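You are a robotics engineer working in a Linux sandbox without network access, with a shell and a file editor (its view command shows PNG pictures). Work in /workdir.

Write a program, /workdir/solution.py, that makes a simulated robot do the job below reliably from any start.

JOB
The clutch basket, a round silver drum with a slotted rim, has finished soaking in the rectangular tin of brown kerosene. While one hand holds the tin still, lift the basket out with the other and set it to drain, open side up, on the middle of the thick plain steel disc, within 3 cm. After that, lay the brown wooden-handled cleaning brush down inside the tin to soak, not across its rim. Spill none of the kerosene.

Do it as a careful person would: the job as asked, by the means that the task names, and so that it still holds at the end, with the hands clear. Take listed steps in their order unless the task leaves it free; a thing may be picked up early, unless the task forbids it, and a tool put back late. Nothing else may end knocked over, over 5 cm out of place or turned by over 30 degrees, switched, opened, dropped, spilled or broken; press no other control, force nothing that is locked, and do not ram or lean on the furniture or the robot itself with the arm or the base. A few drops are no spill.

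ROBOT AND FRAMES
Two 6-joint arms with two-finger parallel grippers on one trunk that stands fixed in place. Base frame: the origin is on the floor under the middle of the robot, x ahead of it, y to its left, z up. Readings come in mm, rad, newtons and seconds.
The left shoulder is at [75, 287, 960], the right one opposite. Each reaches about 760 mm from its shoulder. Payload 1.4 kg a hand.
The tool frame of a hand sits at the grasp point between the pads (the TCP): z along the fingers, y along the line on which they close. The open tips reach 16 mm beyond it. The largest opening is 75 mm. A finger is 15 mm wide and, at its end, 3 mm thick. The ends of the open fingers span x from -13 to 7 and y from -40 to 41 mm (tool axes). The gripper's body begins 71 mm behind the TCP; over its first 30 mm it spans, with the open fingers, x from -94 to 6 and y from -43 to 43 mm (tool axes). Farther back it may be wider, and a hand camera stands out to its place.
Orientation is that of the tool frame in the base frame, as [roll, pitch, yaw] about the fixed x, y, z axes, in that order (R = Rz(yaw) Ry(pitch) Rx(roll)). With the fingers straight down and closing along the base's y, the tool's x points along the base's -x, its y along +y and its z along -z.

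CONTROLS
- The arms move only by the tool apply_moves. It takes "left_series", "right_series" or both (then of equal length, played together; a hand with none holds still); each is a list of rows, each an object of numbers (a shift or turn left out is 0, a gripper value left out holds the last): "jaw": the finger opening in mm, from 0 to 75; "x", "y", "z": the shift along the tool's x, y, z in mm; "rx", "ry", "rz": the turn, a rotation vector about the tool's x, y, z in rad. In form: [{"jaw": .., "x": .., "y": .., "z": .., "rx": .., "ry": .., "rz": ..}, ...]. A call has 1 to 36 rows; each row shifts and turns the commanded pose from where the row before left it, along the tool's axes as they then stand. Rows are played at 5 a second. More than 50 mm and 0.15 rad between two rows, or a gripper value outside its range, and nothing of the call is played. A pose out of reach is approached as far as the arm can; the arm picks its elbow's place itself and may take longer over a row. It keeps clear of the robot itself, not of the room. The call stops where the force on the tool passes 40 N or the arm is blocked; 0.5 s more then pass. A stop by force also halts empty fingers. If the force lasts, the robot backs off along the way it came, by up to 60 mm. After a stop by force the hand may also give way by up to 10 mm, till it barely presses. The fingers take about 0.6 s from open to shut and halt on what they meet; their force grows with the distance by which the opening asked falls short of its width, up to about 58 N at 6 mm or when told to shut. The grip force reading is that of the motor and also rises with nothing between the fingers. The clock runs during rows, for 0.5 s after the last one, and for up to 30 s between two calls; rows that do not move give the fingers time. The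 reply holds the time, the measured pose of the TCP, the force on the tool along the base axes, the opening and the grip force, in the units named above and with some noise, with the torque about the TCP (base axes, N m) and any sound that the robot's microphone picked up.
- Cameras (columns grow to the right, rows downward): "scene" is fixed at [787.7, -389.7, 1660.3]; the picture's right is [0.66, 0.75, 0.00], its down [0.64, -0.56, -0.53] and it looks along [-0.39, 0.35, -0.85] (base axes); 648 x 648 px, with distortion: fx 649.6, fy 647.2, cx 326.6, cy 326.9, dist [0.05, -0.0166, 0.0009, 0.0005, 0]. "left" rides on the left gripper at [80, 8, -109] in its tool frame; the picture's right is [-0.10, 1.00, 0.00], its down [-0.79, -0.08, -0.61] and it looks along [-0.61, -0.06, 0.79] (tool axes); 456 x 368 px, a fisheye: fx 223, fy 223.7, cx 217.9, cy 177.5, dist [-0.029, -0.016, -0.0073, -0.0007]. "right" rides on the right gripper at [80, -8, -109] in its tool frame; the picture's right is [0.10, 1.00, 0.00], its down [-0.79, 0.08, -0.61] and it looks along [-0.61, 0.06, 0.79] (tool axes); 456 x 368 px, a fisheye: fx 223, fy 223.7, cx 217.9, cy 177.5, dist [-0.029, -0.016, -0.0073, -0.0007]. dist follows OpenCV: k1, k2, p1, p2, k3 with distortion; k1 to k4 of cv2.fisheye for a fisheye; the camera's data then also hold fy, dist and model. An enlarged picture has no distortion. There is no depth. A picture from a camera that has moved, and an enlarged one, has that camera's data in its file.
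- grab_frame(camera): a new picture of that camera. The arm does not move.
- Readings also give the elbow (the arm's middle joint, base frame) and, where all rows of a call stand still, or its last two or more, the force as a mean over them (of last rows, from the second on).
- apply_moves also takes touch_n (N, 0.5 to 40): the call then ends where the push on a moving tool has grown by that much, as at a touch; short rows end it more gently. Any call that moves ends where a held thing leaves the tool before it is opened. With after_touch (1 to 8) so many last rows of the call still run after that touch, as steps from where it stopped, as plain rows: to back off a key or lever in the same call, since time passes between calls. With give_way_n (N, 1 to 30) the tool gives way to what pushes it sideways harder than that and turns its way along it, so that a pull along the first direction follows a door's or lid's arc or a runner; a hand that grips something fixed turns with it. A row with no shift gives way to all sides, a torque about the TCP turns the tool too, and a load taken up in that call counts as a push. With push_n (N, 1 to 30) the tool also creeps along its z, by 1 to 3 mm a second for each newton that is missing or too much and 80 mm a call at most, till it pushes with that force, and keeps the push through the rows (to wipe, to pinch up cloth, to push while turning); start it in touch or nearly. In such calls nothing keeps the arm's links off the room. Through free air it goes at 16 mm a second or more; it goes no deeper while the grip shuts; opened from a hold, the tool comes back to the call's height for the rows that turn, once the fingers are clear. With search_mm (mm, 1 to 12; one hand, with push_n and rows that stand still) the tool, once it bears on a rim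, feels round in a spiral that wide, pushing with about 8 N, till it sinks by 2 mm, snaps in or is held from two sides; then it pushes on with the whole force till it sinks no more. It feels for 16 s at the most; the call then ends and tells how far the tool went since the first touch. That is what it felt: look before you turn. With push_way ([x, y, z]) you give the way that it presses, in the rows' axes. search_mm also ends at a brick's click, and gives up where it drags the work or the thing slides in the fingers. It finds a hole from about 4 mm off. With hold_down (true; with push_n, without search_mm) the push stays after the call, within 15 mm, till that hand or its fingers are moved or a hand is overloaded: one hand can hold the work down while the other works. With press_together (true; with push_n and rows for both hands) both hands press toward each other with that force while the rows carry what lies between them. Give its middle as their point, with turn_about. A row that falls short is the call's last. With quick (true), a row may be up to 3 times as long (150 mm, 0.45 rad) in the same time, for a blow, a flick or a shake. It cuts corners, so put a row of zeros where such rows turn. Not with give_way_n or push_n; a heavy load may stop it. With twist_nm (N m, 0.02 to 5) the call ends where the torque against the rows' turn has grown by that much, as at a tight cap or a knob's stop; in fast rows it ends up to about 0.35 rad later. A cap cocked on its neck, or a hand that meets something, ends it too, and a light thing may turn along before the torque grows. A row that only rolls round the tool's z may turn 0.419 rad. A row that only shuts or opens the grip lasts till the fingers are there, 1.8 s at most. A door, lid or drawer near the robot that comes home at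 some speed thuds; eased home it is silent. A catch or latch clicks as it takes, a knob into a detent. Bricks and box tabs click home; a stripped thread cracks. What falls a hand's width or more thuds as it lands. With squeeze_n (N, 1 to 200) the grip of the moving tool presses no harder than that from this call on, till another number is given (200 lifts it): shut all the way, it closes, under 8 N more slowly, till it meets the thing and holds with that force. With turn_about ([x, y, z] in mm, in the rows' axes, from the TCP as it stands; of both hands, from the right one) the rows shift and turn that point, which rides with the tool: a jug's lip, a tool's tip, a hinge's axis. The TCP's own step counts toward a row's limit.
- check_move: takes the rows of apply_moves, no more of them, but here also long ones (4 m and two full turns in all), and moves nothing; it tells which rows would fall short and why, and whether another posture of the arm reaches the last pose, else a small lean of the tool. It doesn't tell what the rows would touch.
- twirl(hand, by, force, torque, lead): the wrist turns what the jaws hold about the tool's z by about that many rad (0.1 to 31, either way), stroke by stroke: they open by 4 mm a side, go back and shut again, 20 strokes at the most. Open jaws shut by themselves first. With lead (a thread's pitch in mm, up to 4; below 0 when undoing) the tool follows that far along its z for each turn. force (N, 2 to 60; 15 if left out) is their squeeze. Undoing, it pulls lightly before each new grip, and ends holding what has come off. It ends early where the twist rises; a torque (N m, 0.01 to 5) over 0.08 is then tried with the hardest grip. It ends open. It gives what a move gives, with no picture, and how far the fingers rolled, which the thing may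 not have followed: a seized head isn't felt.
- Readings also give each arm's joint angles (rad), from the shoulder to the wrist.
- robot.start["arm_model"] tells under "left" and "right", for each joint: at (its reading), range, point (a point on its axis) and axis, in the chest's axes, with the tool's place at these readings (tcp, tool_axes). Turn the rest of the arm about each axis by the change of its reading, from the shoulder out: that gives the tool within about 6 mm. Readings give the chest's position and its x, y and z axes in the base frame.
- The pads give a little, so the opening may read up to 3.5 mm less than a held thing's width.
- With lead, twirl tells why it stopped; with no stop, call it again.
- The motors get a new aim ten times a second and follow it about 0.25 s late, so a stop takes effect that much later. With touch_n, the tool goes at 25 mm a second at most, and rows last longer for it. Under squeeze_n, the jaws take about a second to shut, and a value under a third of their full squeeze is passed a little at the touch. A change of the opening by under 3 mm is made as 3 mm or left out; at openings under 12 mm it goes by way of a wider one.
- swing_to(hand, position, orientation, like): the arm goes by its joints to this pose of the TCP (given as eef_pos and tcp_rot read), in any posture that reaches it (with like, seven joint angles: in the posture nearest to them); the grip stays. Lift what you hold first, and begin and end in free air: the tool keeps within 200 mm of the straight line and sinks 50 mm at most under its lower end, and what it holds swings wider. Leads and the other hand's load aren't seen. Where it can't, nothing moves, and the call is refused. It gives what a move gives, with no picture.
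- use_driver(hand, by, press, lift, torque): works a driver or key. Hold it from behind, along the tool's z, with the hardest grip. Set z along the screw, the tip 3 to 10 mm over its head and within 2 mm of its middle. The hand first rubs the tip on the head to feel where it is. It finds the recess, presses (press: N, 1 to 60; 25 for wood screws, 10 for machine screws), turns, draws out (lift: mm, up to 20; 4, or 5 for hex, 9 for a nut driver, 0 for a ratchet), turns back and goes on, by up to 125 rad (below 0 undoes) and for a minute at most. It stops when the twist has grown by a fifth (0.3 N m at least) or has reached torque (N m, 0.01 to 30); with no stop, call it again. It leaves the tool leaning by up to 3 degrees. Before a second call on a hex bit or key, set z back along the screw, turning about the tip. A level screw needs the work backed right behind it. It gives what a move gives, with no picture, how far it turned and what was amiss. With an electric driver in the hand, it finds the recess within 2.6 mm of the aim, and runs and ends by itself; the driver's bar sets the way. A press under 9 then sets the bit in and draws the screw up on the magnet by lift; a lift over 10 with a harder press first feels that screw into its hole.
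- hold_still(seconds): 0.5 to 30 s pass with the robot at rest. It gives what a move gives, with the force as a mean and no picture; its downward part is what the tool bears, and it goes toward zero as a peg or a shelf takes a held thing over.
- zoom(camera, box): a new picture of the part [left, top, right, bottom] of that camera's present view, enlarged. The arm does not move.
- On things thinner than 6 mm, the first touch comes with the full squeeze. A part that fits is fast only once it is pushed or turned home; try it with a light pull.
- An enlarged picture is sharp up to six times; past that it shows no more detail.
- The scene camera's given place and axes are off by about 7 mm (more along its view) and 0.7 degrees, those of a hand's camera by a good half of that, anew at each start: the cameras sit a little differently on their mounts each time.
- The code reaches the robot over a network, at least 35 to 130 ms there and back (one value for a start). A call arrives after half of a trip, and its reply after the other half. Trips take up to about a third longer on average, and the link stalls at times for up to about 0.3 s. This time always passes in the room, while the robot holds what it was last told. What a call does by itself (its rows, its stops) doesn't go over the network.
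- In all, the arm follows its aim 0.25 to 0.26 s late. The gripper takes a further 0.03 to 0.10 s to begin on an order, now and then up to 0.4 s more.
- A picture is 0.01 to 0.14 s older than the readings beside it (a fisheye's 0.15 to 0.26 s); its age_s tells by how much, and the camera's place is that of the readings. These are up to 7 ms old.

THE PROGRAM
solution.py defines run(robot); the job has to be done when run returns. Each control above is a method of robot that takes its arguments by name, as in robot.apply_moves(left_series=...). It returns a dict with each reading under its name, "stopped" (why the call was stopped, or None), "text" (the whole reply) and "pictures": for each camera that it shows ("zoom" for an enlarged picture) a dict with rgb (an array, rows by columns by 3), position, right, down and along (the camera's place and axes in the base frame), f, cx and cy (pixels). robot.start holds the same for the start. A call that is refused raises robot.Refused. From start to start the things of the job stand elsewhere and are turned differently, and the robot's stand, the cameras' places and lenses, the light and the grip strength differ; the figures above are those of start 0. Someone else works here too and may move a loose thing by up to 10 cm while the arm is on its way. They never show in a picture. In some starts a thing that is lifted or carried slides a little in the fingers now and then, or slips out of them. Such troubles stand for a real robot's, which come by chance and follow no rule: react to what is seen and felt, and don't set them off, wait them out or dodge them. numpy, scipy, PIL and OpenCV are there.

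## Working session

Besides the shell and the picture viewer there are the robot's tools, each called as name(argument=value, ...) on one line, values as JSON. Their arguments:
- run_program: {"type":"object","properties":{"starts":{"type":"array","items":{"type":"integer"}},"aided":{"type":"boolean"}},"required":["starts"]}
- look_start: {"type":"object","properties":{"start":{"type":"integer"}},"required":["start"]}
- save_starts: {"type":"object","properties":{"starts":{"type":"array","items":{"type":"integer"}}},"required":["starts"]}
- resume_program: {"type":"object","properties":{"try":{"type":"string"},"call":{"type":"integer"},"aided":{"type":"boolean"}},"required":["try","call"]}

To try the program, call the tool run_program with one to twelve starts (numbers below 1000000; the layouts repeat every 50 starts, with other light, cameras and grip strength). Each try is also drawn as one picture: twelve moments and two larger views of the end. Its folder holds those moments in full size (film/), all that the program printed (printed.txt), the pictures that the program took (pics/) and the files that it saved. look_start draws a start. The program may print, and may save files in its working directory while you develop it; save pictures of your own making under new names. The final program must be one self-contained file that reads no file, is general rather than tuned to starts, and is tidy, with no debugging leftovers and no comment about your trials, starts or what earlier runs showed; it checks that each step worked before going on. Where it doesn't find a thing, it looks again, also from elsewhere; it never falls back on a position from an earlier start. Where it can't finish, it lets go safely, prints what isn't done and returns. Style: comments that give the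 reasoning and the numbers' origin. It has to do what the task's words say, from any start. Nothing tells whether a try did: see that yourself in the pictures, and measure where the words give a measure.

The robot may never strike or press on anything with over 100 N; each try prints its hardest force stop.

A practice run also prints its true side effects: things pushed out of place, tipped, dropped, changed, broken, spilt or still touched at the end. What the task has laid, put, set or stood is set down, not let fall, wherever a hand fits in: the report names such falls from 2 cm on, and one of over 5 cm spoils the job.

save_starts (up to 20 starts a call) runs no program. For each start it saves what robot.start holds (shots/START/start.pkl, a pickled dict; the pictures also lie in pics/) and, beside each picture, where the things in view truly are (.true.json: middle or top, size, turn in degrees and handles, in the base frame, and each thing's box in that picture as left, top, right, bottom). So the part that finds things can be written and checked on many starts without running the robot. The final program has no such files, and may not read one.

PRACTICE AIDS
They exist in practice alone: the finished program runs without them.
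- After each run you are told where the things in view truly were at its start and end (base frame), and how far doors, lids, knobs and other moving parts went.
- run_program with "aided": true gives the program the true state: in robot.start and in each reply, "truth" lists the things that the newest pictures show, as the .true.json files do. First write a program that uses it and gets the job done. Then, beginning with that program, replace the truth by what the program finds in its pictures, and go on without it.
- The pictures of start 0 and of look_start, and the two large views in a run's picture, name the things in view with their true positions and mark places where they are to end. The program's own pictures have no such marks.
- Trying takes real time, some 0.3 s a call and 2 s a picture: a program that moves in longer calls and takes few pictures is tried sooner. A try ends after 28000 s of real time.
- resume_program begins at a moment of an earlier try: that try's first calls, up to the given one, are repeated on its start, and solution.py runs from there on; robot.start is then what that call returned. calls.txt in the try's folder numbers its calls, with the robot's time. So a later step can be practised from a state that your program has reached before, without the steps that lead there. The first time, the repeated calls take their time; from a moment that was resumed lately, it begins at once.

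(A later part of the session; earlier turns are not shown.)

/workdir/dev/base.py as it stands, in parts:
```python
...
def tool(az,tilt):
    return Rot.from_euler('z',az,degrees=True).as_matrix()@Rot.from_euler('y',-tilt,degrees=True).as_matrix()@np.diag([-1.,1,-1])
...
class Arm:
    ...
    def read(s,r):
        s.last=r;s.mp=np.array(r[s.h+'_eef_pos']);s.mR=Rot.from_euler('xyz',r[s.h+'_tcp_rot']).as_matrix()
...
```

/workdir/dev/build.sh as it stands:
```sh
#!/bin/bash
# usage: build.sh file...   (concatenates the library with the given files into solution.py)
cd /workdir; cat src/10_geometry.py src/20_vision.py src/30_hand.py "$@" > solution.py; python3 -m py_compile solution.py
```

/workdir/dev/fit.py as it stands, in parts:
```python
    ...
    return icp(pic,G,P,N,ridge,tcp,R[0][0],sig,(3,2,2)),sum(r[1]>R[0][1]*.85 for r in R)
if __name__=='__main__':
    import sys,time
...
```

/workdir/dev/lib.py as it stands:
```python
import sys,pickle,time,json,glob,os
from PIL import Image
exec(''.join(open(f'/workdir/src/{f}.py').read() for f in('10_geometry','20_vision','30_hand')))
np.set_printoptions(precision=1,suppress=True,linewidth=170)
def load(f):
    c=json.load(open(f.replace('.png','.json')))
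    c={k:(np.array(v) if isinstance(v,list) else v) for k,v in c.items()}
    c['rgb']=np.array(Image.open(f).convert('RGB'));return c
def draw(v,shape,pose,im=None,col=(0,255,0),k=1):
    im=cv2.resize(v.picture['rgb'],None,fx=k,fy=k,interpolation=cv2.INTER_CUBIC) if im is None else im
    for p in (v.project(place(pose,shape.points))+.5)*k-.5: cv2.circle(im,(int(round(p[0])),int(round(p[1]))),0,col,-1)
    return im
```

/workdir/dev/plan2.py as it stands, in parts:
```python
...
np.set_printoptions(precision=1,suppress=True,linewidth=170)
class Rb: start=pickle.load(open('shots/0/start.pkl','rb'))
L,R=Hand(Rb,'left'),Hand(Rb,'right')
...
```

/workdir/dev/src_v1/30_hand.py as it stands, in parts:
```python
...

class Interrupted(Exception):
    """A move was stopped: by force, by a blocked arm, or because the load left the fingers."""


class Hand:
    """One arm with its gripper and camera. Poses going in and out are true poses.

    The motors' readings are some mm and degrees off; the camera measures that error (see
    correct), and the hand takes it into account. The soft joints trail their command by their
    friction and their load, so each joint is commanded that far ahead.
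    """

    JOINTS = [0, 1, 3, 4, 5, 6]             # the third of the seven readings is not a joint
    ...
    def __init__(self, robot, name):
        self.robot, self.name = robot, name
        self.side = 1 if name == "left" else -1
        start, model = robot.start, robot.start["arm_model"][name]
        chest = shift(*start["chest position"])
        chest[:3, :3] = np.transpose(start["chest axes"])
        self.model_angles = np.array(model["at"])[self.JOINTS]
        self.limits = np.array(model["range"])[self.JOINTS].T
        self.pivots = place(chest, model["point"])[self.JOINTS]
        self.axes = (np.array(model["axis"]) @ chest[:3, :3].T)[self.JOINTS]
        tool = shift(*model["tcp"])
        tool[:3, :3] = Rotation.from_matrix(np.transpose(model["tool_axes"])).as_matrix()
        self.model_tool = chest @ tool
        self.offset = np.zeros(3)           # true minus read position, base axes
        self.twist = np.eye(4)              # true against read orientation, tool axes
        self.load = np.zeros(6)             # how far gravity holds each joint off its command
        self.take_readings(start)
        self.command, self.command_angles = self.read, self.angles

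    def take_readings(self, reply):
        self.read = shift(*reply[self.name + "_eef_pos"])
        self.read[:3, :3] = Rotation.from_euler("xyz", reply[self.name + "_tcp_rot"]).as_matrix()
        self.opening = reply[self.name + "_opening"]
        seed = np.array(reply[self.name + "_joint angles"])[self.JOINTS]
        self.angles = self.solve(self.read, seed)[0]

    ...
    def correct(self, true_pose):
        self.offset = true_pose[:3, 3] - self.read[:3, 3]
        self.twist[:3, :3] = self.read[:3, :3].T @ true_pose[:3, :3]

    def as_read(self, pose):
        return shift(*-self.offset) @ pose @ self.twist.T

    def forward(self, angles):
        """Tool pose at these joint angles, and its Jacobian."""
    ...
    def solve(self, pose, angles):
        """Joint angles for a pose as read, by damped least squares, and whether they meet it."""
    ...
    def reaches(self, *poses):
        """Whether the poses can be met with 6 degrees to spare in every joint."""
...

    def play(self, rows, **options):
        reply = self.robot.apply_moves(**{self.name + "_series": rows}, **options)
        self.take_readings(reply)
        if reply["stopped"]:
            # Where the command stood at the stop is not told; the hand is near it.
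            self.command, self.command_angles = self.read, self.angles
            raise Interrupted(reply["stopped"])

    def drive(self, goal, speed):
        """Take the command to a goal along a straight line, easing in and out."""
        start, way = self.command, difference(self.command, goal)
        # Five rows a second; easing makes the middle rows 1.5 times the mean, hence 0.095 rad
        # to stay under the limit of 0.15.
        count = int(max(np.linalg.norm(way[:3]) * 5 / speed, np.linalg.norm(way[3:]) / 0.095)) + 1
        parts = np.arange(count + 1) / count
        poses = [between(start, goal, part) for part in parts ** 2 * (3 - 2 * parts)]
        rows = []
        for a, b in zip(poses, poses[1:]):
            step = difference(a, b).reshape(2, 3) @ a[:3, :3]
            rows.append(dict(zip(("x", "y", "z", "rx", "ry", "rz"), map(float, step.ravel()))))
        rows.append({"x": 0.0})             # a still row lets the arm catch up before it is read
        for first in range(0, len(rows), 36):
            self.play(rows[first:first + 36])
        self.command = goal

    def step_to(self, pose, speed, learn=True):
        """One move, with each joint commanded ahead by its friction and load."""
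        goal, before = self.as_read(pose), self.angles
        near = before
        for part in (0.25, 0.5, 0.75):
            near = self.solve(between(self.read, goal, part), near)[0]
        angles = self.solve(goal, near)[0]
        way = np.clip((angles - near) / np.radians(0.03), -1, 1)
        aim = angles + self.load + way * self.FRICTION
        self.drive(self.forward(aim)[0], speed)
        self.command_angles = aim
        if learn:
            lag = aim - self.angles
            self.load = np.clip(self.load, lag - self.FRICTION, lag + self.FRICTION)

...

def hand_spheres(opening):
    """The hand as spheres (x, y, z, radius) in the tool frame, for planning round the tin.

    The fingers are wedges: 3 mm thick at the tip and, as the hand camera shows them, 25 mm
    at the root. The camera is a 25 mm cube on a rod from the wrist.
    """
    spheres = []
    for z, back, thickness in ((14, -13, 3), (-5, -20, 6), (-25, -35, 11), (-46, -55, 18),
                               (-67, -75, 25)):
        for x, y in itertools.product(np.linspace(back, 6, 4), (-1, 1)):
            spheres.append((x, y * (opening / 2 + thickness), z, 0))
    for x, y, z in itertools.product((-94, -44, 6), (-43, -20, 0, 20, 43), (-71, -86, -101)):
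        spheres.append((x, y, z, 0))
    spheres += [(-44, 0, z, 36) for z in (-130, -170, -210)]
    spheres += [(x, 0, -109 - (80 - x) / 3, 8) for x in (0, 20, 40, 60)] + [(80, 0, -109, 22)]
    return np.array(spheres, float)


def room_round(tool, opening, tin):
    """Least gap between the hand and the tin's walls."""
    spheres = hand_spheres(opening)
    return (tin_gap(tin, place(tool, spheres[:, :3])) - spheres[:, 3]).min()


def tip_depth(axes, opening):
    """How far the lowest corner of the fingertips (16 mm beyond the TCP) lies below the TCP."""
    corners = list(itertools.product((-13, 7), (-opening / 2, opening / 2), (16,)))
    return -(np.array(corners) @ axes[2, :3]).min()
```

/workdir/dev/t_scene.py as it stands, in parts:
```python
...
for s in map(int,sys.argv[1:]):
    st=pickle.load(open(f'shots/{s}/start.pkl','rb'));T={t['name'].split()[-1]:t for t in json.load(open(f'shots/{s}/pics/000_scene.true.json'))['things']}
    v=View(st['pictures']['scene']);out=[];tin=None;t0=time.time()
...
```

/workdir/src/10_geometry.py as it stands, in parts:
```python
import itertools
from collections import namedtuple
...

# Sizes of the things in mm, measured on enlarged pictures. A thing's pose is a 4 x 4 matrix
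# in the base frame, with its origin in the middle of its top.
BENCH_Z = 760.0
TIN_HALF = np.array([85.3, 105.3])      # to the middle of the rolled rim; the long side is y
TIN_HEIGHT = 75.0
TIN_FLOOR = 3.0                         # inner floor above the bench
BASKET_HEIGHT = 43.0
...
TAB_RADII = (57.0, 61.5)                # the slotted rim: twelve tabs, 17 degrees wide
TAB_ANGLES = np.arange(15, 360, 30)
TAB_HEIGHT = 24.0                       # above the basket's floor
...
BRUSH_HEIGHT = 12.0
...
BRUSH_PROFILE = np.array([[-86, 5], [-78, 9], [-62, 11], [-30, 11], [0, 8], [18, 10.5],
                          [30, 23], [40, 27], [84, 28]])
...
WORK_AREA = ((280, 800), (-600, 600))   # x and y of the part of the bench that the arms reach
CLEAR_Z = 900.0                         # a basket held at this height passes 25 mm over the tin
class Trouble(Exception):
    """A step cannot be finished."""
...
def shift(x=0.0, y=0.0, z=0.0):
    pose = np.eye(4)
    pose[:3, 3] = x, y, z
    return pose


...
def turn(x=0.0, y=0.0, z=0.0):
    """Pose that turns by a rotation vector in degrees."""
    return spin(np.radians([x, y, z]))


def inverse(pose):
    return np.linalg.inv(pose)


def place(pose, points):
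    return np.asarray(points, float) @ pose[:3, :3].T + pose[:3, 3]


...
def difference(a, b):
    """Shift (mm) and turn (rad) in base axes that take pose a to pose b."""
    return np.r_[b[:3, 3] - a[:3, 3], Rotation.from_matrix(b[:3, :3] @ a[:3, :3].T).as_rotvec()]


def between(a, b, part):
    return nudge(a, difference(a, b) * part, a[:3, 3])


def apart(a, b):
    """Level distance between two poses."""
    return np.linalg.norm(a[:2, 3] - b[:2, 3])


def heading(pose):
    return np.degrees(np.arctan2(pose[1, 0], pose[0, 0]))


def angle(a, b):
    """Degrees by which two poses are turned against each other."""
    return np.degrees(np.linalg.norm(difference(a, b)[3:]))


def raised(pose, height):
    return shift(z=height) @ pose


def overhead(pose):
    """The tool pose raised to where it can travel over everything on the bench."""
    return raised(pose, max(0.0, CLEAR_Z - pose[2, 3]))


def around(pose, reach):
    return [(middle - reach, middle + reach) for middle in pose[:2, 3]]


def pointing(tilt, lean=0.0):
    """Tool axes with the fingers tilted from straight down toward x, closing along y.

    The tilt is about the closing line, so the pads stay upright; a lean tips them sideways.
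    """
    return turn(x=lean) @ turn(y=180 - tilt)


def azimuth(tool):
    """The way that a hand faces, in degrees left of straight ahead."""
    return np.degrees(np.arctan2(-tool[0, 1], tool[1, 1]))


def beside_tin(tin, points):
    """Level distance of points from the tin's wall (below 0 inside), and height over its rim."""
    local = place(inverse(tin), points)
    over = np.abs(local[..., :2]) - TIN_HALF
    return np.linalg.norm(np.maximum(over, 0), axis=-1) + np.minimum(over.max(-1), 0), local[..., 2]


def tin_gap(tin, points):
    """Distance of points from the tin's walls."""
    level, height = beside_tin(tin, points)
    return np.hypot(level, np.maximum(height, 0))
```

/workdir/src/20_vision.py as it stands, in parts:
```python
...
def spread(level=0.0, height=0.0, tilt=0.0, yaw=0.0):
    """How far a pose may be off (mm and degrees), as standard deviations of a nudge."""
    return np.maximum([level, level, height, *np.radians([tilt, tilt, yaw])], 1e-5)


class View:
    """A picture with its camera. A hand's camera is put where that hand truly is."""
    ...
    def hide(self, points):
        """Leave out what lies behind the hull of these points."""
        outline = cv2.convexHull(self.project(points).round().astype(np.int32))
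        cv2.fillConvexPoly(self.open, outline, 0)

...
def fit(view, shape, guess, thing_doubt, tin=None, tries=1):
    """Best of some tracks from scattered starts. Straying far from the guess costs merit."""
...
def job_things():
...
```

```bash
cd /workdir; python3 - <<'E'
p='src/30_hand.py';s=open(p).read()
a=s.index('class Interrupted');b=s.index('class Hand')
s=s[:a]+s[b:]
s=s.replace('''        self.load = np.zeros(6)             # how far gravity holds each joint off its command
        self.take_readings(start)
        self.command, self.command_angles = self.read, self.angles
''','''        self.doubt = spread(5, 6, 3, 3)     # how far the true pose may still be off
        self.load = np.zeros(6)             # how far gravity holds each joint off its command
        self.idle_load = self.load          # the same with empty fingers
        self.carried = None                 # the thing in the fingers
        self.held = np.eye(4)               # its pose in the tool frame
        self.way_back = []                  # poses that lead back to where it was taken from
        self.take_readings(start)
        self.command = self.read
''')
s=s.replace('''        self.twist[:3, :3] = self.read[:3, :3].T @ true_pose[:3, :3]
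''','''        self.twist[:3, :3] = self.read[:3, :3].T @ true_pose[:3, :3]
        self.doubt = spread(2, 3, 1, 1)     # what a change of posture or load adds again
''')
a=s.index('    def play(');b=s.index('    def drive(')
s=s[:a]+'''    def play(self, rows, **options):
        try:
            reply = self.robot.apply_moves(**{self.name + "_series": rows}, **options)
        except self.robot.Refused as refusal:
            raise Trouble(f"a move of the {self.name} hand was refused: {refusal}")
        self.take_readings(reply)
        if reply["stopped"]:
            self.command = self.read        # a stop makes the measured pose the commanded one
            raise Trouble(f"the {self.name} hand was stopped: {reply['stopped']}")

'''+s[b:]
s=s.replace('''            self.play(rows[first:first + 36])
        self.command = goal
''','''            self.play(rows[first:first + 36])
        self.command = goal
        if self.carried and not self.grips():
            raise Trouble(f"the {self.carried.name} has left the fingers")
''')
a=s.index('    def step_to(');b=s.index('def hand_spheres')
s=s[:a]+'''    def step_to(self, pose, speed):
        """One move with each joint commanded ahead; returns how far the joints then trail."""
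        goal, near = self.as_read(pose), self.angles
        for part in (0.25, 0.5, 0.75):
            near = self.solve(between(self.read, goal, part), near)[0]
        angles = self.solve(goal, near)[0]
        way = np.clip((angles - near) / np.radians(0.03), -1, 1)
        aim = angles + self.load + way * self.FRICTION
        self.drive(self.forward(aim)[0], speed)
        return aim - self.angles

    def learn(self, lag):
        """In free air, what friction does not explain of a lag is load."""
        self.load = np.clip(self.load, lag - self.FRICTION, lag + self.FRICTION)

    def miss(self, pose):
        """Distance from a pose in mm; a turn counts as far as it moves the gripper's body."""
        return np.linalg.norm(difference(self.pose, pose) * [1, 1, 1, 100, 100, 100])

    def move(self, pose, speed=120, within=np.inf):
        """Go to a pose in free air, stepping again while it is missed by over `within` mm."""
        for _ in range(4):
            self.learn(self.step_to(pose, speed))
            if self.miss(pose) < within:
                return
        if self.miss(pose) > 12:
            raise Trouble(f"the {self.name} hand does not get to where it is sent")

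    def travel(self, pose, within=3):
        """Go up, across above everything on the bench, and down to a pose."""
        if apart(self.pose, pose) > 15 or angle(self.pose, pose) > 8:
            if self.pose[2, 3] < CLEAR_Z - 8:
                self.move(overhead(self.pose), within=8)
            swing = azimuth(pose) - azimuth(self.pose)
            if abs(swing) > 120:
                # The short way round might lead backward, through the wrist's stop.
                halfway = between(self.pose, overhead(pose), 0.5)
                halfway[:3, :3] = (turn(z=swing / 2) @ self.pose)[:3, :3]
                self.move(halfway)
            if pose[2, 3] < CLEAR_Z:
                self.move(overhead(pose))
        self.move(pose, within=within)

    def lower(self, pose):
        """Go down to a pose among things, in short steps, and stop if something is in the way.

        The arm gives about 0.4 N for each mm that it is held back: one step is 10 N at most.
        """
        start = self.pose
        count = int(self.miss(pose) / 25) + 1
        for part in np.arange(1, count + 1) / count:
            goal = between(start, pose, part)
            lag = self.step_to(goal, 60)
            if self.miss(goal) > 9:
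                raise Trouble(f"something is in the way of the {self.name} hand")
            self.learn(lag)
        if self.miss(pose) > 3:
            self.move(pose, 60, within=3)

    def touch_down(self, pose):
        """Go on down past a pose till something bears the hand; returns its height over the pose.

        The force reading is blurred by friction, but a soft arm that stays behind its aim
        by 5 mm is touching, and with only some 2 N.
        """
        for below in (6, 10, 14, 18):
            self.step_to(raised(pose, -below), 40)
            height = self.pose[2, 3] - pose[2, 3]
            if height + below > 5:
                return height
        raise Trouble(f"the {self.name} hand feels nothing under it")

    def jaws(self, opening, **options):
        self.play([{"jaw": float(opening)}, {"x": 0.0}], **options)

    def grips(self):
        """Shut on nothing the opening reads about 0; the thinnest thing held reads 3 mm."""
        return self.opening > 1.5

    def grip(self, force, widest):
        self.idle_load = self.load
        self.jaws(0, squeeze_n=force)
        if not self.grips() or self.opening > widest:
            raise Trouble(f"the {self.name} hand's grip missed (opening {self.opening:.0f} mm)")

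    def release(self, opening):
        """Open. The lead for a load comes off first, or the freed hand would spring up."""
        if self.carried:
            self.carried, self.held, self.load = None, np.eye(4), self.idle_load
            self.step_to(self.pose, 40)
        self.jaws(opening)


'''+s[b:]
a=s.index('def room_round');b=s.index('def tip_depth')
s=s[:a]+'''def room_round(tool, opening, tin):
    """Least gap to the tin's walls and the bench as the hand comes straight down to a pose."""
    spheres = hand_spheres(opening)
    middles, radii = place(tool, spheres[:, :3]), spheres[:, 3]
    to_tin = min((tin_gap(tin, middles + (0, 0, height)) - radii).min() for height in (0, 20, 40, 60))
    return min(to_tin, (middles[:, 2] - radii - BENCH_Z)[radii > 0].min())


def room_between(tool, other_tool):
    """Least gap between two hands."""
    spheres = hand_spheres(30)
    gaps = place(tool, spheres[:, :3])[:, None] - place(other_tool, spheres[:, :3])
    return (np.linalg.norm(gaps, axis=2) - spheres[:, 3] - spheres[:, 3, None]).min()


'''+s[b:]
a=s.index('def tip_depth')
s=s[:a]+'''def standing(axes, opening=0):
    """The tool with these axes above the origin, its lowest fingertip corner at height 0."""
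    corners = list(itertools.product((-13, 7), (-opening / 2, opening / 2), (16,)))
    return raised(axes, -place(axes, corners)[:, 2].min())


def look_heights(tool):
    """Two heights over a pose from which to look at it, on the way down.

    At the lower one the camera is still 55 mm above the tin's rim, so that it sees in.
    """
    camera = place(tool, (80, 0, -109))[2]
    low = max(40.0, BENCH_Z + TIN_HEIGHT + 55 - camera)
    return max(low + 40, CLEAR_Z - tool[2, 3]), low
'''
open(p,'w').write(s)
E
cat > src/40_job.py <<'E'

# ------------------------------------------------------------------------------- planning

# Openings in mm. The tin's wall and the tabs are under 5 mm thick and the handle is 22 mm wide,
# which leaves 12 mm or more on each side; inside the tin the fingers only just let go.
WALL_OPENING, TAB_OPENING, HANDLE_OPENING, TIN_OPENING = 40, 30, 46, 32


def first_reached(hand, options):
    """Of (merit, pose) options, the best pose that the hand reaches and can come down to."""
    for _, pose in sorted(options, key=lambda option: -option[0]):
        if hand.reaches(pose, raised(pose, look_heights(pose)[0])):
            yield pose


def wall_grasps(hand, tin):
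    """Pinches of the tin's left wall, 20 mm short of its middle and 26 mm deep."""
    quarters = round(-heading(tin) / 90)
    wall = tin @ turn(z=90 * quarters) @ shift(-20, TIN_HALF[(quarters + 1) % 2], -10)
    return first_reached(hand, [(-tilt, wall @ pointing(tilt)) for tilt in range(10, 56, 3)])


def tab_grasps(hand, basket, tin, other_hand):
    """Pinches of one tab of the rim, with the fingertips on the basket's floor.

    The basket is wider than the jaws open, so it hangs from one side and only a deep grip
    keeps it level. The less the hand is tilted, the better its camera sees into the tin.
    """
    options = []
    for tab, facing, tilt in itertools.product(TAB_ANGLES, (90, -90), range(26, 60, 4)):
        pose = (basket @ turn(z=tab) @ shift(np.mean(TAB_RADII), 0, -TAB_HEIGHT) @ turn(z=facing)
                @ standing(pointing(tilt)))
        if abs(azimuth(pose)) < 80 and room_between(pose, other_hand.pose) > 30:
            room = room_round(pose, TAB_OPENING, tin)
            if room > 0:
                options.append((min(room, 12) - 0.2 * tilt - 0.03 * abs(azimuth(pose)), pose))
    return first_reached(hand, options)


def disc_placings(hand, held, disc, tin):
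    """Tool poses that stand the held basket on the middle of the disc, turned least first."""
    on_disc = shift(*disc[:3, 3]) @ turn(z=heading(hand.pose @ held)) @ shift(z=BASKET_HEIGHT)
    poses = [(-abs(yaw), on_disc @ turn(z=yaw) @ inverse(held)) for yaw in range(-90, 91, 15)]
    return first_reached(hand, [(merit, pose) for merit, pose in poses
                                if room_round(pose, TAB_OPENING, tin) > 10])


# The brush (206 mm) fits into the tin (170 x 210 mm) with room to spare only near a diagonal.
# Its yaw and its middle in the tin's frame, and the gap that this leaves to the walls in mm;
# the same holds mirrored into the other three corners.
BRUSH_BERTHS = ((-55, -18, 18, 8), (-60, -9, 17, 5), (-65, 1, 16, 3))


def tin_placings(held, tin):
    """Options for tool poses that lay the held brush on the tin's floor."""
    floor = TIN_FLOOR + BRUSH_HEIGHT - TIN_HEIGHT
    options = []
    for (yaw, x, y, gap), mirror, end in itertools.product(BRUSH_BERTHS, (1, -1), (0, 180)):
        berth = tin @ turn(z=end) @ shift(x, mirror * y, floor) @ turn(z=mirror * yaw)
        # Tipping the head down lets the hand stand steeper, clear of the rim, in a far tin.
        for dip in (0, 6):
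            pose = berth @ shift(84) @ turn(y=dip) @ shift(-84) @ inverse(held)
            if abs(azimuth(pose)) < 100:
                # The brush floats, so it is enough if the hand gets to within 5 mm of the floor.
                room = room_round(raised(pose, 5), TIN_OPENING, tin)
                if room > 1:
                    options.append((min(room, 8) + 0.7 * gap - 0.3 * dip, pose))
    return options


def bench_placings(held, tin):
    """Options for laying the brush left of the tin, turned as nearly as can be for the tin.

    It lies no nearer to the robot than the tin does, so there is bench under all of it.
    """
    options = []
    for y, yaw in itertools.product((260, 310), range(-175, 180, 15)):
        spot = shift(tin[0, 3] - 35, tin[1, 3] + y, BENCH_Z + BRUSH_HEIGHT)
        pose = spot @ turn(z=yaw) @ inverse(held)
        if abs(azimuth(pose)) < 125 and room_round(pose, HANDLE_OPENING, tin) > 15:
            options.append((-abs(yaw - BRUSH_BERTHS[0][0]) - 0.01 * y, pose))
    return options


def handle_grasps(hand, brush, tin):
    """Grasps across the brush's handle: first those that also fit into the tin.

    Only a hand that faces along the brush, with the right tilt, gets down into the tin. Where
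    the brush lies otherwise, any grasp will do that can lay it down again better turned.
    """
    direct, other = [], []
    for x, facing, tilt, lean in itertools.product((-30, -45, -15), (0, 180), range(8, 57, 6),
                                                   (0, -10, 10, -20, 20)):
        grasp = shift(x, 0, -BRUSH_HEIGHT) @ turn(z=facing) @ standing(pointing(tilt, lean), 22)
        pose = brush @ grasp
        if abs(azimuth(pose)) > 125 or room_round(pose, HANDLE_OPENING, tin) < 4:
            continue
        # A lean rolls the handle in the pads, and the camera sees the brush best at 26 degrees.
        merit = -0.3 * abs(lean) - 0.05 * abs(tilt - 26) - 0.05 * abs(x + 30)
        if lean == 0:
            direct += [(merit + fits, pose, goal) for fits, goal in tin_placings(inverse(grasp), tin)]
        other.append((merit - facing / 60, pose))
    for _, pose, goal in sorted(direct, key=lambda option: -option[0]):
        if all(any(True for _ in first_reached(hand, [(0, end)])) for end in (pose, goal)):
            yield pose
    for pose in first_reached(hand, other):
        if any(True for _ in first_reached(hand, bench_placings(inverse(pose) @ brush, tin))):
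            yield pose


def choose(poses, what):
    for pose in poses:
        return pose
    raise Trouble(f"no reachable way to {what}")


# -------------------------------------------------------------------------------- the job

class Job:
    """The left hand holds the tin and lays the brush in; the right hand moves the basket."""

    def __init__(self, robot):
        self.robot = robot
        self.left, self.right = Hand(robot, "left"), Hand(robot, "right")
        self.tin, self.basket, self.disc, self.brush = job_things()
        self.tin_held = False

    # Looking

    def picture(self, camera):
        return self.robot.grab_frame(camera=camera)["pictures"][camera]

    def view(self, hand, picture):
        """The view of a hand's camera, less what the thing in its fingers hides."""
        view = View(picture, hand)
        if hand.carried:
            view.hide(place(hand.pose @ hand.held, hand.carried.bulk))
        return view

    def spot(self, thing, view, area):
        return thing.spot(view, area, None if thing is self.tin else self.tin.pose)

    def look(self, hand, thing, picture=None):
        """See a thing anew from close by, and with it the hand's own error.

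        The search reaches 130 mm from where it was last seen, as someone may have moved it.
        """
        picture = picture or self.picture(hand.name)
        if hand.carried:
            self.see_held(hand, picture)
        sighting = self.spot(thing, self.view(hand, picture), around(thing.pose, 130))
        if sighting.merit < thing.sure:
            thing.pose = None
            raise Trouble(f"the {thing.name} is not where it was seen")
        hand.correct(sighting.tool)
        thing.pose = sighting.pose

    def see_held(self, hand, picture):
        """Measure how the carried thing lies in the fingers: it may have slid."""
        view = View(picture, hand)
        view.doubt = spread()
        sighting = fit(view, hand.carried.shape, hand.pose @ hand.held, spread(5, 5, 4, 3),
                       self.tin.pose, tries=16)
        if sighting.merit > 0.25:
            hand.held = inverse(hand.pose) @ sighting.pose

    def find(self, hand, thing):
        """Look for a lost thing all over the bench: with the scene camera, then from the hand."""
        for view in self.survey(hand):
            sighting = self.spot(thing, view, WORK_AREA)
            if sighting.merit > thing.sure + 0.07:
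                thing.pose = sighting.pose
                return
        raise Trouble(f"the {thing.name} is nowhere to be seen")

    def survey(self, hand):
        yield View(self.picture("scene"))
        for x, y in ((430, 100), (430, 330), (560, 380), (560, 130)):
            hand.travel(shift(x, hand.side * y, 980) @ pointing(10), within=np.inf)
            yield self.view(hand, self.picture(hand.name))

    def need(self, hand, *things):
        for thing in things:
            if thing.pose is None:
                self.find(hand, thing)

    # Moving

    def come_over(self, hand, thing, plan, stages=2):
        """Come down toward a planned pose at a thing, looking at each stage; returns the pose.

        If a look moves the pose by more than the plans allow for, it is planned afresh.
        """
        planned = None
        for _ in range(8):
            if planned is None:
                goal = planned = plan()
                relative = inverse(thing.pose) @ planned @ hand.held
                heights = list(look_heights(goal)[:stages])
            if not heights:
                return goal
            hand.travel(raised(goal, heights.pop(0)))
            self.look(hand, thing)
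            goal = thing.pose @ relative @ inverse(hand.held)
            if apart(goal, planned) > 8 or angle(goal, planned) > 6:
                planned = None
        raise Trouble(f"the {thing.name} is seen somewhere else at each look")

    def pick(self, hand, thing, grasp, force, widest):
        """Grip just above what the fingertips touch: the camera's height is 4 mm unsure."""
        hand.lower(raised(grasp, 6))
        grasp = raised(grasp, hand.touch_down(grasp) + 1)
        hand.step_to(grasp, 40)
        hand.grip(force, widest)
        hand.carried, hand.held = thing, inverse(hand.pose) @ thing.pose
        hand.way_back = [grasp]

    def set_down(self, hand, goal, opening):
        """Lower the carried thing till it rests, let go, and draw back to see it."""
        thing = hand.carried
        hand.lower(raised(goal, 10))
        hand.touch_down(goal)
        thing.pose = hand.pose @ hand.held
        hand.release(opening)
        hand.move(raised(hand.pose, look_heights(goal)[0]), 80, within=5)

    def park(self, hand):
        hand.travel(shift(280, hand.side * 220, 1010) @ pointing(0), within=np.inf)

    # The basket

    def hold_tin(self):
        hand = self.left
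        self.need(hand, self.tin)
        hand.jaws(WALL_OPENING)
        grasp = self.come_over(hand, self.tin, lambda: choose(
            wall_grasps(hand, self.tin.pose), "hold the tin"))
        hand.lower(grasp)
        hand.grip(20, widest=9)             # 20 N hold the thin wall without bending it
        self.tin_held = True
        return True

    def basket_on_disc(self):
        basket, disc = self.basket.pose, self.disc.pose
        # 20 mm, as 10 of the 30 mm allowed are kept for what the cameras get wrong.
        return apart(basket, disc) < 20 and abs(basket[2, 3] - disc[2, 3] - BASKET_HEIGHT) < 8

    def lift_basket(self):
        hand, basket = self.right, self.basket
        self.need(hand, basket, self.disc)
        hand.jaws(TAB_OPENING)
        grasp = self.come_over(hand, basket, lambda: choose(
            tab_grasps(hand, basket.pose, self.tin.pose, self.left), "grip the basket"))
        if self.basket_on_disc():
            return
        self.pick(hand, basket, grasp, 200, widest=10)
        in_tin = beside_tin(self.tin.pose, basket.pose[:3, 3])[0] < 0
        # Out through the tin's middle, 13 mm to the right to pass the other gripper's body.
        aside = in_tin * (self.tin.pose[:2, 3] - (0, 13) - basket.pose[:2, 3])
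        start = hand.way_back[0]
        # The first steps are short: the arm sags as it takes the weight and has to learn it.
        for height in (10, 25, 50, 75, CLEAR_Z - start[2, 3]):
            pose = shift(*aside * min(height / 50, 1), height) @ start
            hand.move(pose, 60, within=4)
            hand.way_back.insert(0, pose)
        if in_tin:
            self.robot.hold_still(seconds=3)        # the kerosene runs off into the tin

    def drain_basket(self):
        hand, basket, disc = self.right, self.basket, self.disc
        if not hand.carried:
            self.lift_basket()
        if hand.carried:
            self.need(hand, disc)
            goal = self.come_over(hand, disc, lambda: choose(
                disc_placings(hand, hand.held, disc.pose, self.tin.pose), "reach the disc"), stages=1)
            self.set_down(hand, goal, TAB_OPENING)
            self.look(hand, basket)
        return self.basket_on_disc()

    # The brush

    def brush_in_tin(self):
        """Whether both ends of the brush are inside the walls and well below the rim."""
        ends = place(self.brush.pose, [(BRUSH_PROFILE[0, 0], 0, 0), (BRUSH_PROFILE[-1, 0], 0, 0)])
        level, height = beside_tin(self.tin.pose, ends)
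        return level.max() < 10 and height.max() < -15

    def lift_brush(self):
        hand, brush = self.left, self.brush
        hand.jaws(HANDLE_OPENING)
        grasp = self.come_over(hand, brush, lambda: choose(
            handle_grasps(hand, brush.pose, self.tin.pose), "grip the brush"))
        self.pick(hand, brush, grasp, 40, widest=30)
        hand.move(overhead(hand.way_back[0]), 80, within=5)
        hand.way_back.insert(0, hand.pose)
        self.see_held(hand, self.picture(hand.name))

    def soak_brush(self):
        hand, brush, tin = self.left, self.brush, self.tin
        self.need(hand, tin)
        if not hand.carried:
            self.need(hand, brush)
            if self.brush_in_tin():
                return True
            self.lift_brush()

        def into_tin():
            return first_reached(hand, tin_placings(hand.held, tin.pose))

        if any(True for _ in into_tin()):
            goal = self.come_over(hand, tin, lambda: choose(into_tin(), "reach into the tin"), stages=1)
            self.set_down(hand, goal, TIN_OPENING)
        else:
            goal = choose(first_reached(hand, bench_placings(hand.held, tin.pose)), "turn the brush")
            hand.travel(overhead(goal))
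            self.set_down(hand, goal, HANDLE_OPENING)
        self.look(hand, brush)
        return self.brush_in_tin()

    # Trying, and giving up

    def achieve(self, hand, step, tries):
        """Repeat a step till it reports its goal met; each try goes on from how things are."""
        reason = "it did not end where it should"
        for _ in range(tries):
            try:
                if step():
                    return
            except Trouble as trouble:
                reason = str(trouble)
                print(f"Trying again: {reason}")
                self.back_off(hand)
        raise Trouble(reason)

    def back_off(self, hand):
        """Rise clear, keeping what is still carried. What has slipped out lies about below."""
        with contextlib.suppress(Trouble):
            if not (hand.carried and hand.grips()):
                if hand.carried:
                    hand.carried.pose = hand.pose @ hand.held
                hand.release(TAB_OPENING)
            hand.move(overhead(hand.pose), 80, within=8)

    def clear(self, hand):
        """Put back what is still carried, let go, and take the hand out of the way."""
        with contextlib.suppress(Trouble):
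            if hand.carried:
                hand.travel(hand.way_back[0])
                for pose in hand.way_back[1:]:
                    hand.lower(raised(pose, 3))
                hand.touch_down(hand.way_back[-1])
        with contextlib.suppress(Trouble):
            hand.release(max(hand.opening, WALL_OPENING))
            self.park(hand)


def run(robot):
    job = Job(robot)
    left_to_do = "the basket is not on the disc and the brush is not in the tin"
    try:
        job.need(job.left, job.tin, job.brush)
        job.need(job.right, job.basket, job.disc)
        job.achieve(job.left, job.hold_tin, tries=4)
        job.achieve(job.right, job.drain_basket, tries=7)
        left_to_do = "the brush is not in the tin"
        job.clear(job.right)
        job.left.release(WALL_OPENING)
        job.achieve(job.left, job.soak_brush, tries=9)
        print("Done: the basket drains on the disc and the brush soaks in the tin.")
    except Trouble as trouble:
        print(f"Not done: {left_to_do} ({trouble}).")
    job.clear(job.right)
    job.clear(job.left)
E
sed -i 's/^import itertools/import contextlib\nimport itertools/' src/10_geometry.py
sed -i "s/'30_hand')/'30_hand','40_job')/" dev/lib.py
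sed -i 's#src/30_hand.py "\$@"#src/30_hand.py src/40_job.py "$@"#' dev/build.sh
cat > dev/t_plan.py <<'E'
from lib import *
class Rb:
    start=pickle.load(open('shots/0/start.pkl','rb'))
L,R=Hand(Rb,'left'),Hand(Rb,'right')
def desc(p):
    z=p[:3,2];return f"az{azimuth(p):.0f} t{np.degrees(np.arccos(-z[2])):.0f} l{np.degrees(np.arcsin(p[2,1])):.0f}"
def put(h,p): h.read=p
def brush_plan(brush,tin):
    out=[];t0=time.time()
    for k in range(4):
        g=next(handle_grasps(L,brush,tin),None)
        if g is None: out.append('NOGRASP');break
        held=inverse(g)@brush;out.append(f"[y{heading(brush):.0f} s{(inverse(brush)@g)[0,3]:.0f} {desc(g)}]")
        p=next(first_reached(L,tin_placings(held,tin)),None)
        if p is not None: out.append(f"tin {desc(p)} room {room_round(raised(p,5),32,tin):.0f}");break
        p=next(first_reached(L,bench_placings(held,tin)));brush=p@held
    else: out.append('LOOP')
    return ' '.join(out)+f' {time.time()-t0:.1f}s'
if __name__=='__main__':
  for s in map(int,sys.argv[1:]):
    T={t['name'].split()[-1]:t for t in json.load(open(f'shots/{s}/pics/000_scene.true.json'))['things']}
    tin=shift(*T['tin']['centre'][:2],835);basket=raised(tin,-29);disc=shift(*T['disc']['centre'][:2],786);brush=shift(*T['brush']['centre'][:2],772)@turn(z=T['brush']['yaw'])
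    w=next(wall_grasps(L,tin));put(L,w);g=next(tab_grasps(R,basket,tin,L));put(R,g)
    d=next(disc_placings(R,inverse(g)@basket,disc,tin),None)
    print(s,tin[:2,3],desc(w),'|',desc(g),round(room_round(g,30,tin)),'|',desc(d) if d is not None else 'NONE','|',brush[:2,3],brush_plan(brush,tin),flush=True)
E
(python3 dev/t_plan.py $(seq 0 19) > dev/o1.txt 2>&1 &  python3 dev/t_plan.py $(seq 20 39) > dev/o2.txt 2>&1; wait); cat dev/o1.txt dev/o2.txt
```

```text
0 [560.  20.] az-0 t19 l0 | az-15 t34 l0 20 | az-15 t34 l0 | [501. 243.] [y112 s-30 az-68 t44 l0] tin az-55 t50 l0 room 14 0.5s
1 [610. -30.] az-0 t34 l0 | az-15 t38 l0 20 | az-15 t38 l-0 | [684. 243.] NOGRASP 3.0s
2 [610.  20.] az-0 t28 l0 | az-15 t46 l0 10 | az-15 t46 l-0 | [512. 241.] [y-125 s-30 az55 t26 l0] [y-145 s-30 az35 t26 l0] [y-145 s-30 az35 t26 l-0] [y-145 s-30 az35 t26 l-0] LOOP 5.3s
3 [610.  70.] az-0 t25 l0 | az15 t50 l0 5 | az15 t50 l-0 | [489. 348.] [y-129 s-15 az51 t44 l0] tin az-55 t50 l-0 room 2 1.4s
4 [510.  70.] az-0 t10 l0 | az-15 t30 l0 19 | az-15 t30 l-0 | [504. 306.] [y-6 s-30 az-6 t20 l0] tin az-55 t20 l0 room 10 0.1s
5 [560.  20.] az-0 t19 l0 | az-15 t34 l0 20 | az-15 t34 l0 | [499. 276.] [y40 s-30 az40 t20 l0] tin az-55 t20 l0 room 10 0.1s
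6 [510. -30.] az-0 t13 l0 | az-15 t26 l0 18 | az-15 t26 l-0 | [420. 304.] [y-49 s-30 az-49 t20 l0] tin az-55 t20 l-0 room 10 0.1s
7 [510.  20.] az-0 t10 l0 | az-15 t26 l0 18 | az-15 t26 l-0 | [453. 388.] [y-71 s-30 az-71 t20 l0] tin az-55 t20 l0 room 10 0.2s
8 [560.  70.] az-0 t13 l0 | az-15 t42 l0 15 | az-15 t42 l-0 | [568. 351.] [y-19 s-30 az-19 t20 l0] tin az-55 t20 l-0 room 10 0.1s
9 [560. -30.] az-0 t22 l0 | az-15 t26 l0 18 | az-15 t26 l-0 | [590. 191.] [y1 s-30 az1 t26 l0] tin az-55 t26 l-0 room 8 0.1s
10 [610.  70.] az-0 t25 l0 | az15 t50 l0 5 | az15 t50 l-0 | [521. 359.] [y-136 s-15 az44 t44 l0] tin az-55 t50 l0 room 2 1.3s
11 [510.  70.] az-0 t10 l0 | az-15 t30 l0 19 | az-15 t30 l-0 | [499. 315.] [y-178 s-30 az2 t32 l0] tin az-55 t32 l0 room 19 0.1s
12 [610. -30.] az-0 t34 l0 | az-15 t38 l0 20 | az-15 t38 l-0 | [646. 196.] [y176 s-30 az-4 t44 l0] [y-115 s-30 az-115 t13 l10] [y-55 s-15 az-55 t44 l-0] tin az-55 t44 l-0 room 4 4.6s
13 [560.  70.] az-0 t13 l0 | az-15 t42 l0 15 | az-15 t42 l-0 | [543. 459.] [y-102 s-30 az78 t44 l0] tin az-55 t44 l0 room 17 0.2s
14 [560.  20.] az-0 t19 l0 | az-15 t34 l0 20 | az-15 t34 l0 | [601. 248.] [y129 s-30 az-51 t44 l0] tin az-55 t50 l0 room 14 0.3s
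15 [610. -30.] az-0 t34 l0 | az-15 t38 l0 20 | az-15 t38 l-0 | [524. 265.] [y-22 s-15 az-22 t44 l0] tin az-55 t44 l0 room 4 1.0s
16 [560.  70.] az-0 t13 l0 | az-15 t42 l0 15 | az-15 t42 l-0 | [593. 302.] [y176 s-30 az-4 t44 l0] tin az-55 t44 l-0 room 17 0.1s
17 [560.  20.] az-0 t19 l0 | az-15 t34 l0 20 | az-15 t34 l0 | [460. 300.] [y2 s-30 az2 t20 l0] tin az-55 t20 l-0 room 10 0.1s
18 [560. -30.] az-0 t22 l0 | az-15 t26 l0 18 | az-15 t26 l-0 | [497. 360.] [y-106 s-15 az74 t44 l0] tin az-55 t50 l-0 room 2 2.3s
19 [610.  20.] az-0 t28 l0 | az-15 t46 l0 10 | az-15 t46 l-0 | [514. 238.] [y-42 s-30 az-42 t32 l0] tin az-55 t32 l-0 room 5 0.4s
20 [560. -30.] az-0 t22 l0 | az-15 t26 l0 18 | az-15 t26 l-0 | [476. 185.] [y170 s-15 az-10 t44 l0] tin az-55 t50 l0 room 2 1.3s
21 [510.  20.] az-0 t10 l0 | az-15 t26 l0 18 | az-15 t26 l-0 | [378. 260.] [y-98 s-30 az-98 t20 l0] tin az-55 t20 l-0 room 10 0.2s
22 [510. -30.] az-0 t13 l0 | az-15 t26 l0 18 | az-15 t26 l-0 | [400. 147.] [y10 s-30 az10 t20 l0] tin az-55 t20 l-0 room 10 0.1s
23 [510.  20.] az-0 t10 l0 | az-15 t26 l0 18 | az-15 t26 l-0 | [537. 292.] [y-30 s-30 az-30 t20 l0] tin az-55 t20 l-0 room 10 0.1s
24 [510.  70.] az-0 t10 l0 | az-15 t30 l0 19 | az-15 t30 l-0 | [431. 424.] [y-106 s-30 az74 t32 l0] tin az-55 t32 l-0 room 19 0.2s
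25 [560. -30.] az-0 t22 l0 | az-15 t26 l0 18 | NONE | [578. 189.] [y10 s-30 az10 t26 l0] tin az-55 t26 l-0 room 8 0.1s
26 [560.  20.] az-0 t19 l0 | az-15 t34 l0 20 | az-15 t34 l0 | [450. 267.] [y-110 s-30 az70 t44 l0] tin az-55 t50 l0 room 14 0.6s
27 [510.  20.] az-0 t10 l0 | az-15 t26 l0 18 | az-15 t26 l-0 | [420. 229.] [y142 s-30 az-38 t38 l0] tin az-55 t38 l-0 room 19 0.1s
28 [560. -30.] az-0 t22 l0 | az-15 t26 l0 18 | az-15 t26 l-0 | [603. 235.] [y-119 s-30 az61 t33 l-10] [y-85 s-30 az-85 t26 l0] tin az-55 t26 l0 room 8 2.6s
29 [560.  20.] az-0 t19 l0 | az-15 t34 l0 20 | az-15 t34 l0 | [397. 188.] [y92 s-30 az-88 t44 l0] tin az-55 t50 l0 room 14 0.6s
30 [610.  20.] az-0 t28 l0 | az-15 t46 l0 10 | az-15 t46 l-0 | [580. 227.] [y-151 s-30 az29 t32 l0] [y-115 s-30 az65 t32 l-0] [y-115 s-30 az65 t32 l0] [y-115 s-30 az65 t32 l-0] LOOP 8.2s
31 [510. -30.] az-0 t13 l0 | az-15 t26 l0 18 | az-15 t26 l-0 | [563. 196.] [y141 s-30 az-39 t44 l0] tin az-55 t44 l-0 room 17 0.1s
32 [560.  20.] az-0 t19 l0 | az-15 t34 l0 20 | az-15 t34 l0 | [459. 274.] [y114 s-30 az-66 t44 l0] tin az-55 t50 l-0 room 14 0.5s
33 [560.  20.] az-0 t19 l0 | az-15 t34 l0 20 | az-15 t34 l0 | [544. 239.] [y35 s-30 az35 t20 l0] tin az-55 t20 l-0 room 10 0.1s
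34 [560.  20.] az-0 t19 l0 | az-15 t34 l0 20 | az-15 t34 l0 | [514. 310.] [y156 s-30 az-24 t44 l0] tin az-55 t50 l0 room 14 0.4s
35 [610.  20.] az-0 t28 l0 | az-15 t46 l0 10 | az-15 t46 l-0 | [520. 291.] [y-16 s-30 az-16 t32 l0] tin az-55 t32 l-0 room 5 0.4s
36 [560.  20.] az-0 t19 l0 | az-15 t34 l0 20 | az-15 t34 l0 | [513. 302.] [y-179 s-30 az1 t44 l0] tin az-55 t50 l0 room 14 0.4s
37 [560.  20.] az-0 t19 l0 | az-15 t34 l0 20 | az-15 t34 l0 | [452. 361.] [y-119 s-30 az61 t44 l0] tin az-55 t50 l0 room 14 0.6s
38 [560.  70.] az-0 t13 l0 | az-15 t42 l0 15 | az-15 t42 l-0 | [498. 357.] [y43 s-30 az43 t20 l0] tin az-55 t20 l0 room 10 0.1s
39 [560.  20.] az-0 t19 l0 | az-15 t34 l0 20 | az-15 t34 l0 | [593. 325.] [y-161 s-30 az19 t44 l0] tin az-55 t50 l0 room 14 0.3s
```

```bash
cd /workdir; cat > dev/x.py <<'E'
from t_plan import *
T={t['name'].split()[-1]:t for t in json.load(open(f'shots/1/pics/000_scene.true.json'))['things']}
tin=shift(*T['tin']['centre'][:2],835);brush=shift(*T['brush']['centre'][:2],772)@turn(z=T['brush']['yaw']);print(T['brush'])
for x, facing, tilt, lean in itertools.product((-60,-45,-30,-15), (0, 180), range(-10, 57, 6),(0, -10, 10, -20, 20,-30,30)):
    pose=brush@shift(x, 0, -BRUSH_HEIGHT) @ turn(z=facing) @ standing(pointing(tilt, lean), 22)
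    if abs(azimuth(pose))<130 and L.reaches(pose): print(x,facing,tilt,lean,round(room_round(pose,46,tin)),L.reaches(pose,raised(pose,look_heights(pose)[0])),end=' | ')
print(np.degrees(L.limits))
E
python3 dev/x.py
```

```text
{'name': 'cleaning brush', 'centre': [684.0, 243.0, 767.0], 'size': [172.0, 57.0, 17.0], 'yaw': 105.0, 'tilt': 1, 'foot_top_z': [757.0, 777.0], 'box': [485, 326, 572, 402]}
-60 0 -10 -30 41 False | -60 0 -4 -30 29 False | -60 180 26 30 38 False | -60 180 32 30 42 False | -60 180 38 30 30 True | -60 180 44 30 17 True | -60 180 50 30 5 True | -60 180 56 20 -9 False | -60 180 56 30 -8 True | -45 0 -10 -30 50 False | -45 0 -4 -30 37 False | -45 0 2 -30 25 False | -45 180 20 30 41 False | -45 180 26 30 52 False | -45 180 32 30 42 True | -45 180 38 30 30 True | -45 180 44 30 17 True | -45 180 50 20 5 False | -45 180 50 30 5 True | -45 180 56 20 -9 False | -45 180 56 30 -8 True | -30 0 -10 -30 61 True | -30 0 -4 -30 48 False | -30 0 2 -30 35 False | -30 180 14 30 46 False | -30 180 20 30 55 False | -30 180 26 30 53 False | -30 180 32 30 42 True | -30 180 38 30 30 True | -30 180 44 20 19 False | -30 180 44 30 17 True | -30 180 50 20 5 False | -30 180 50 30 5 True | -30 180 56 20 -9 False | -30 180 56 30 -8 True | -15 0 -10 -30 73 True | -15 0 -4 -30 60 True | -15 0 2 -30 47 False | -15 0 8 -30 35 False | -15 180 14 30 60 False | -15 180 20 30 64 False | -15 180 26 30 53 True | -15 180 32 30 42 True | -15 180 38 20 32 False | -15 180 38 30 30 True | -15 180 44 20 19 False | -15 180 44 30 17 True | -15 180 50 20 5 False | -15 180 50 30 5 True | -15 180 56 20 -9 False | -15 180 56 30 -8 True | [[-148.  -88.    2.  -88.    2. -118.]
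 [ 173.  118.  175.   88.  178.  118.]]
```

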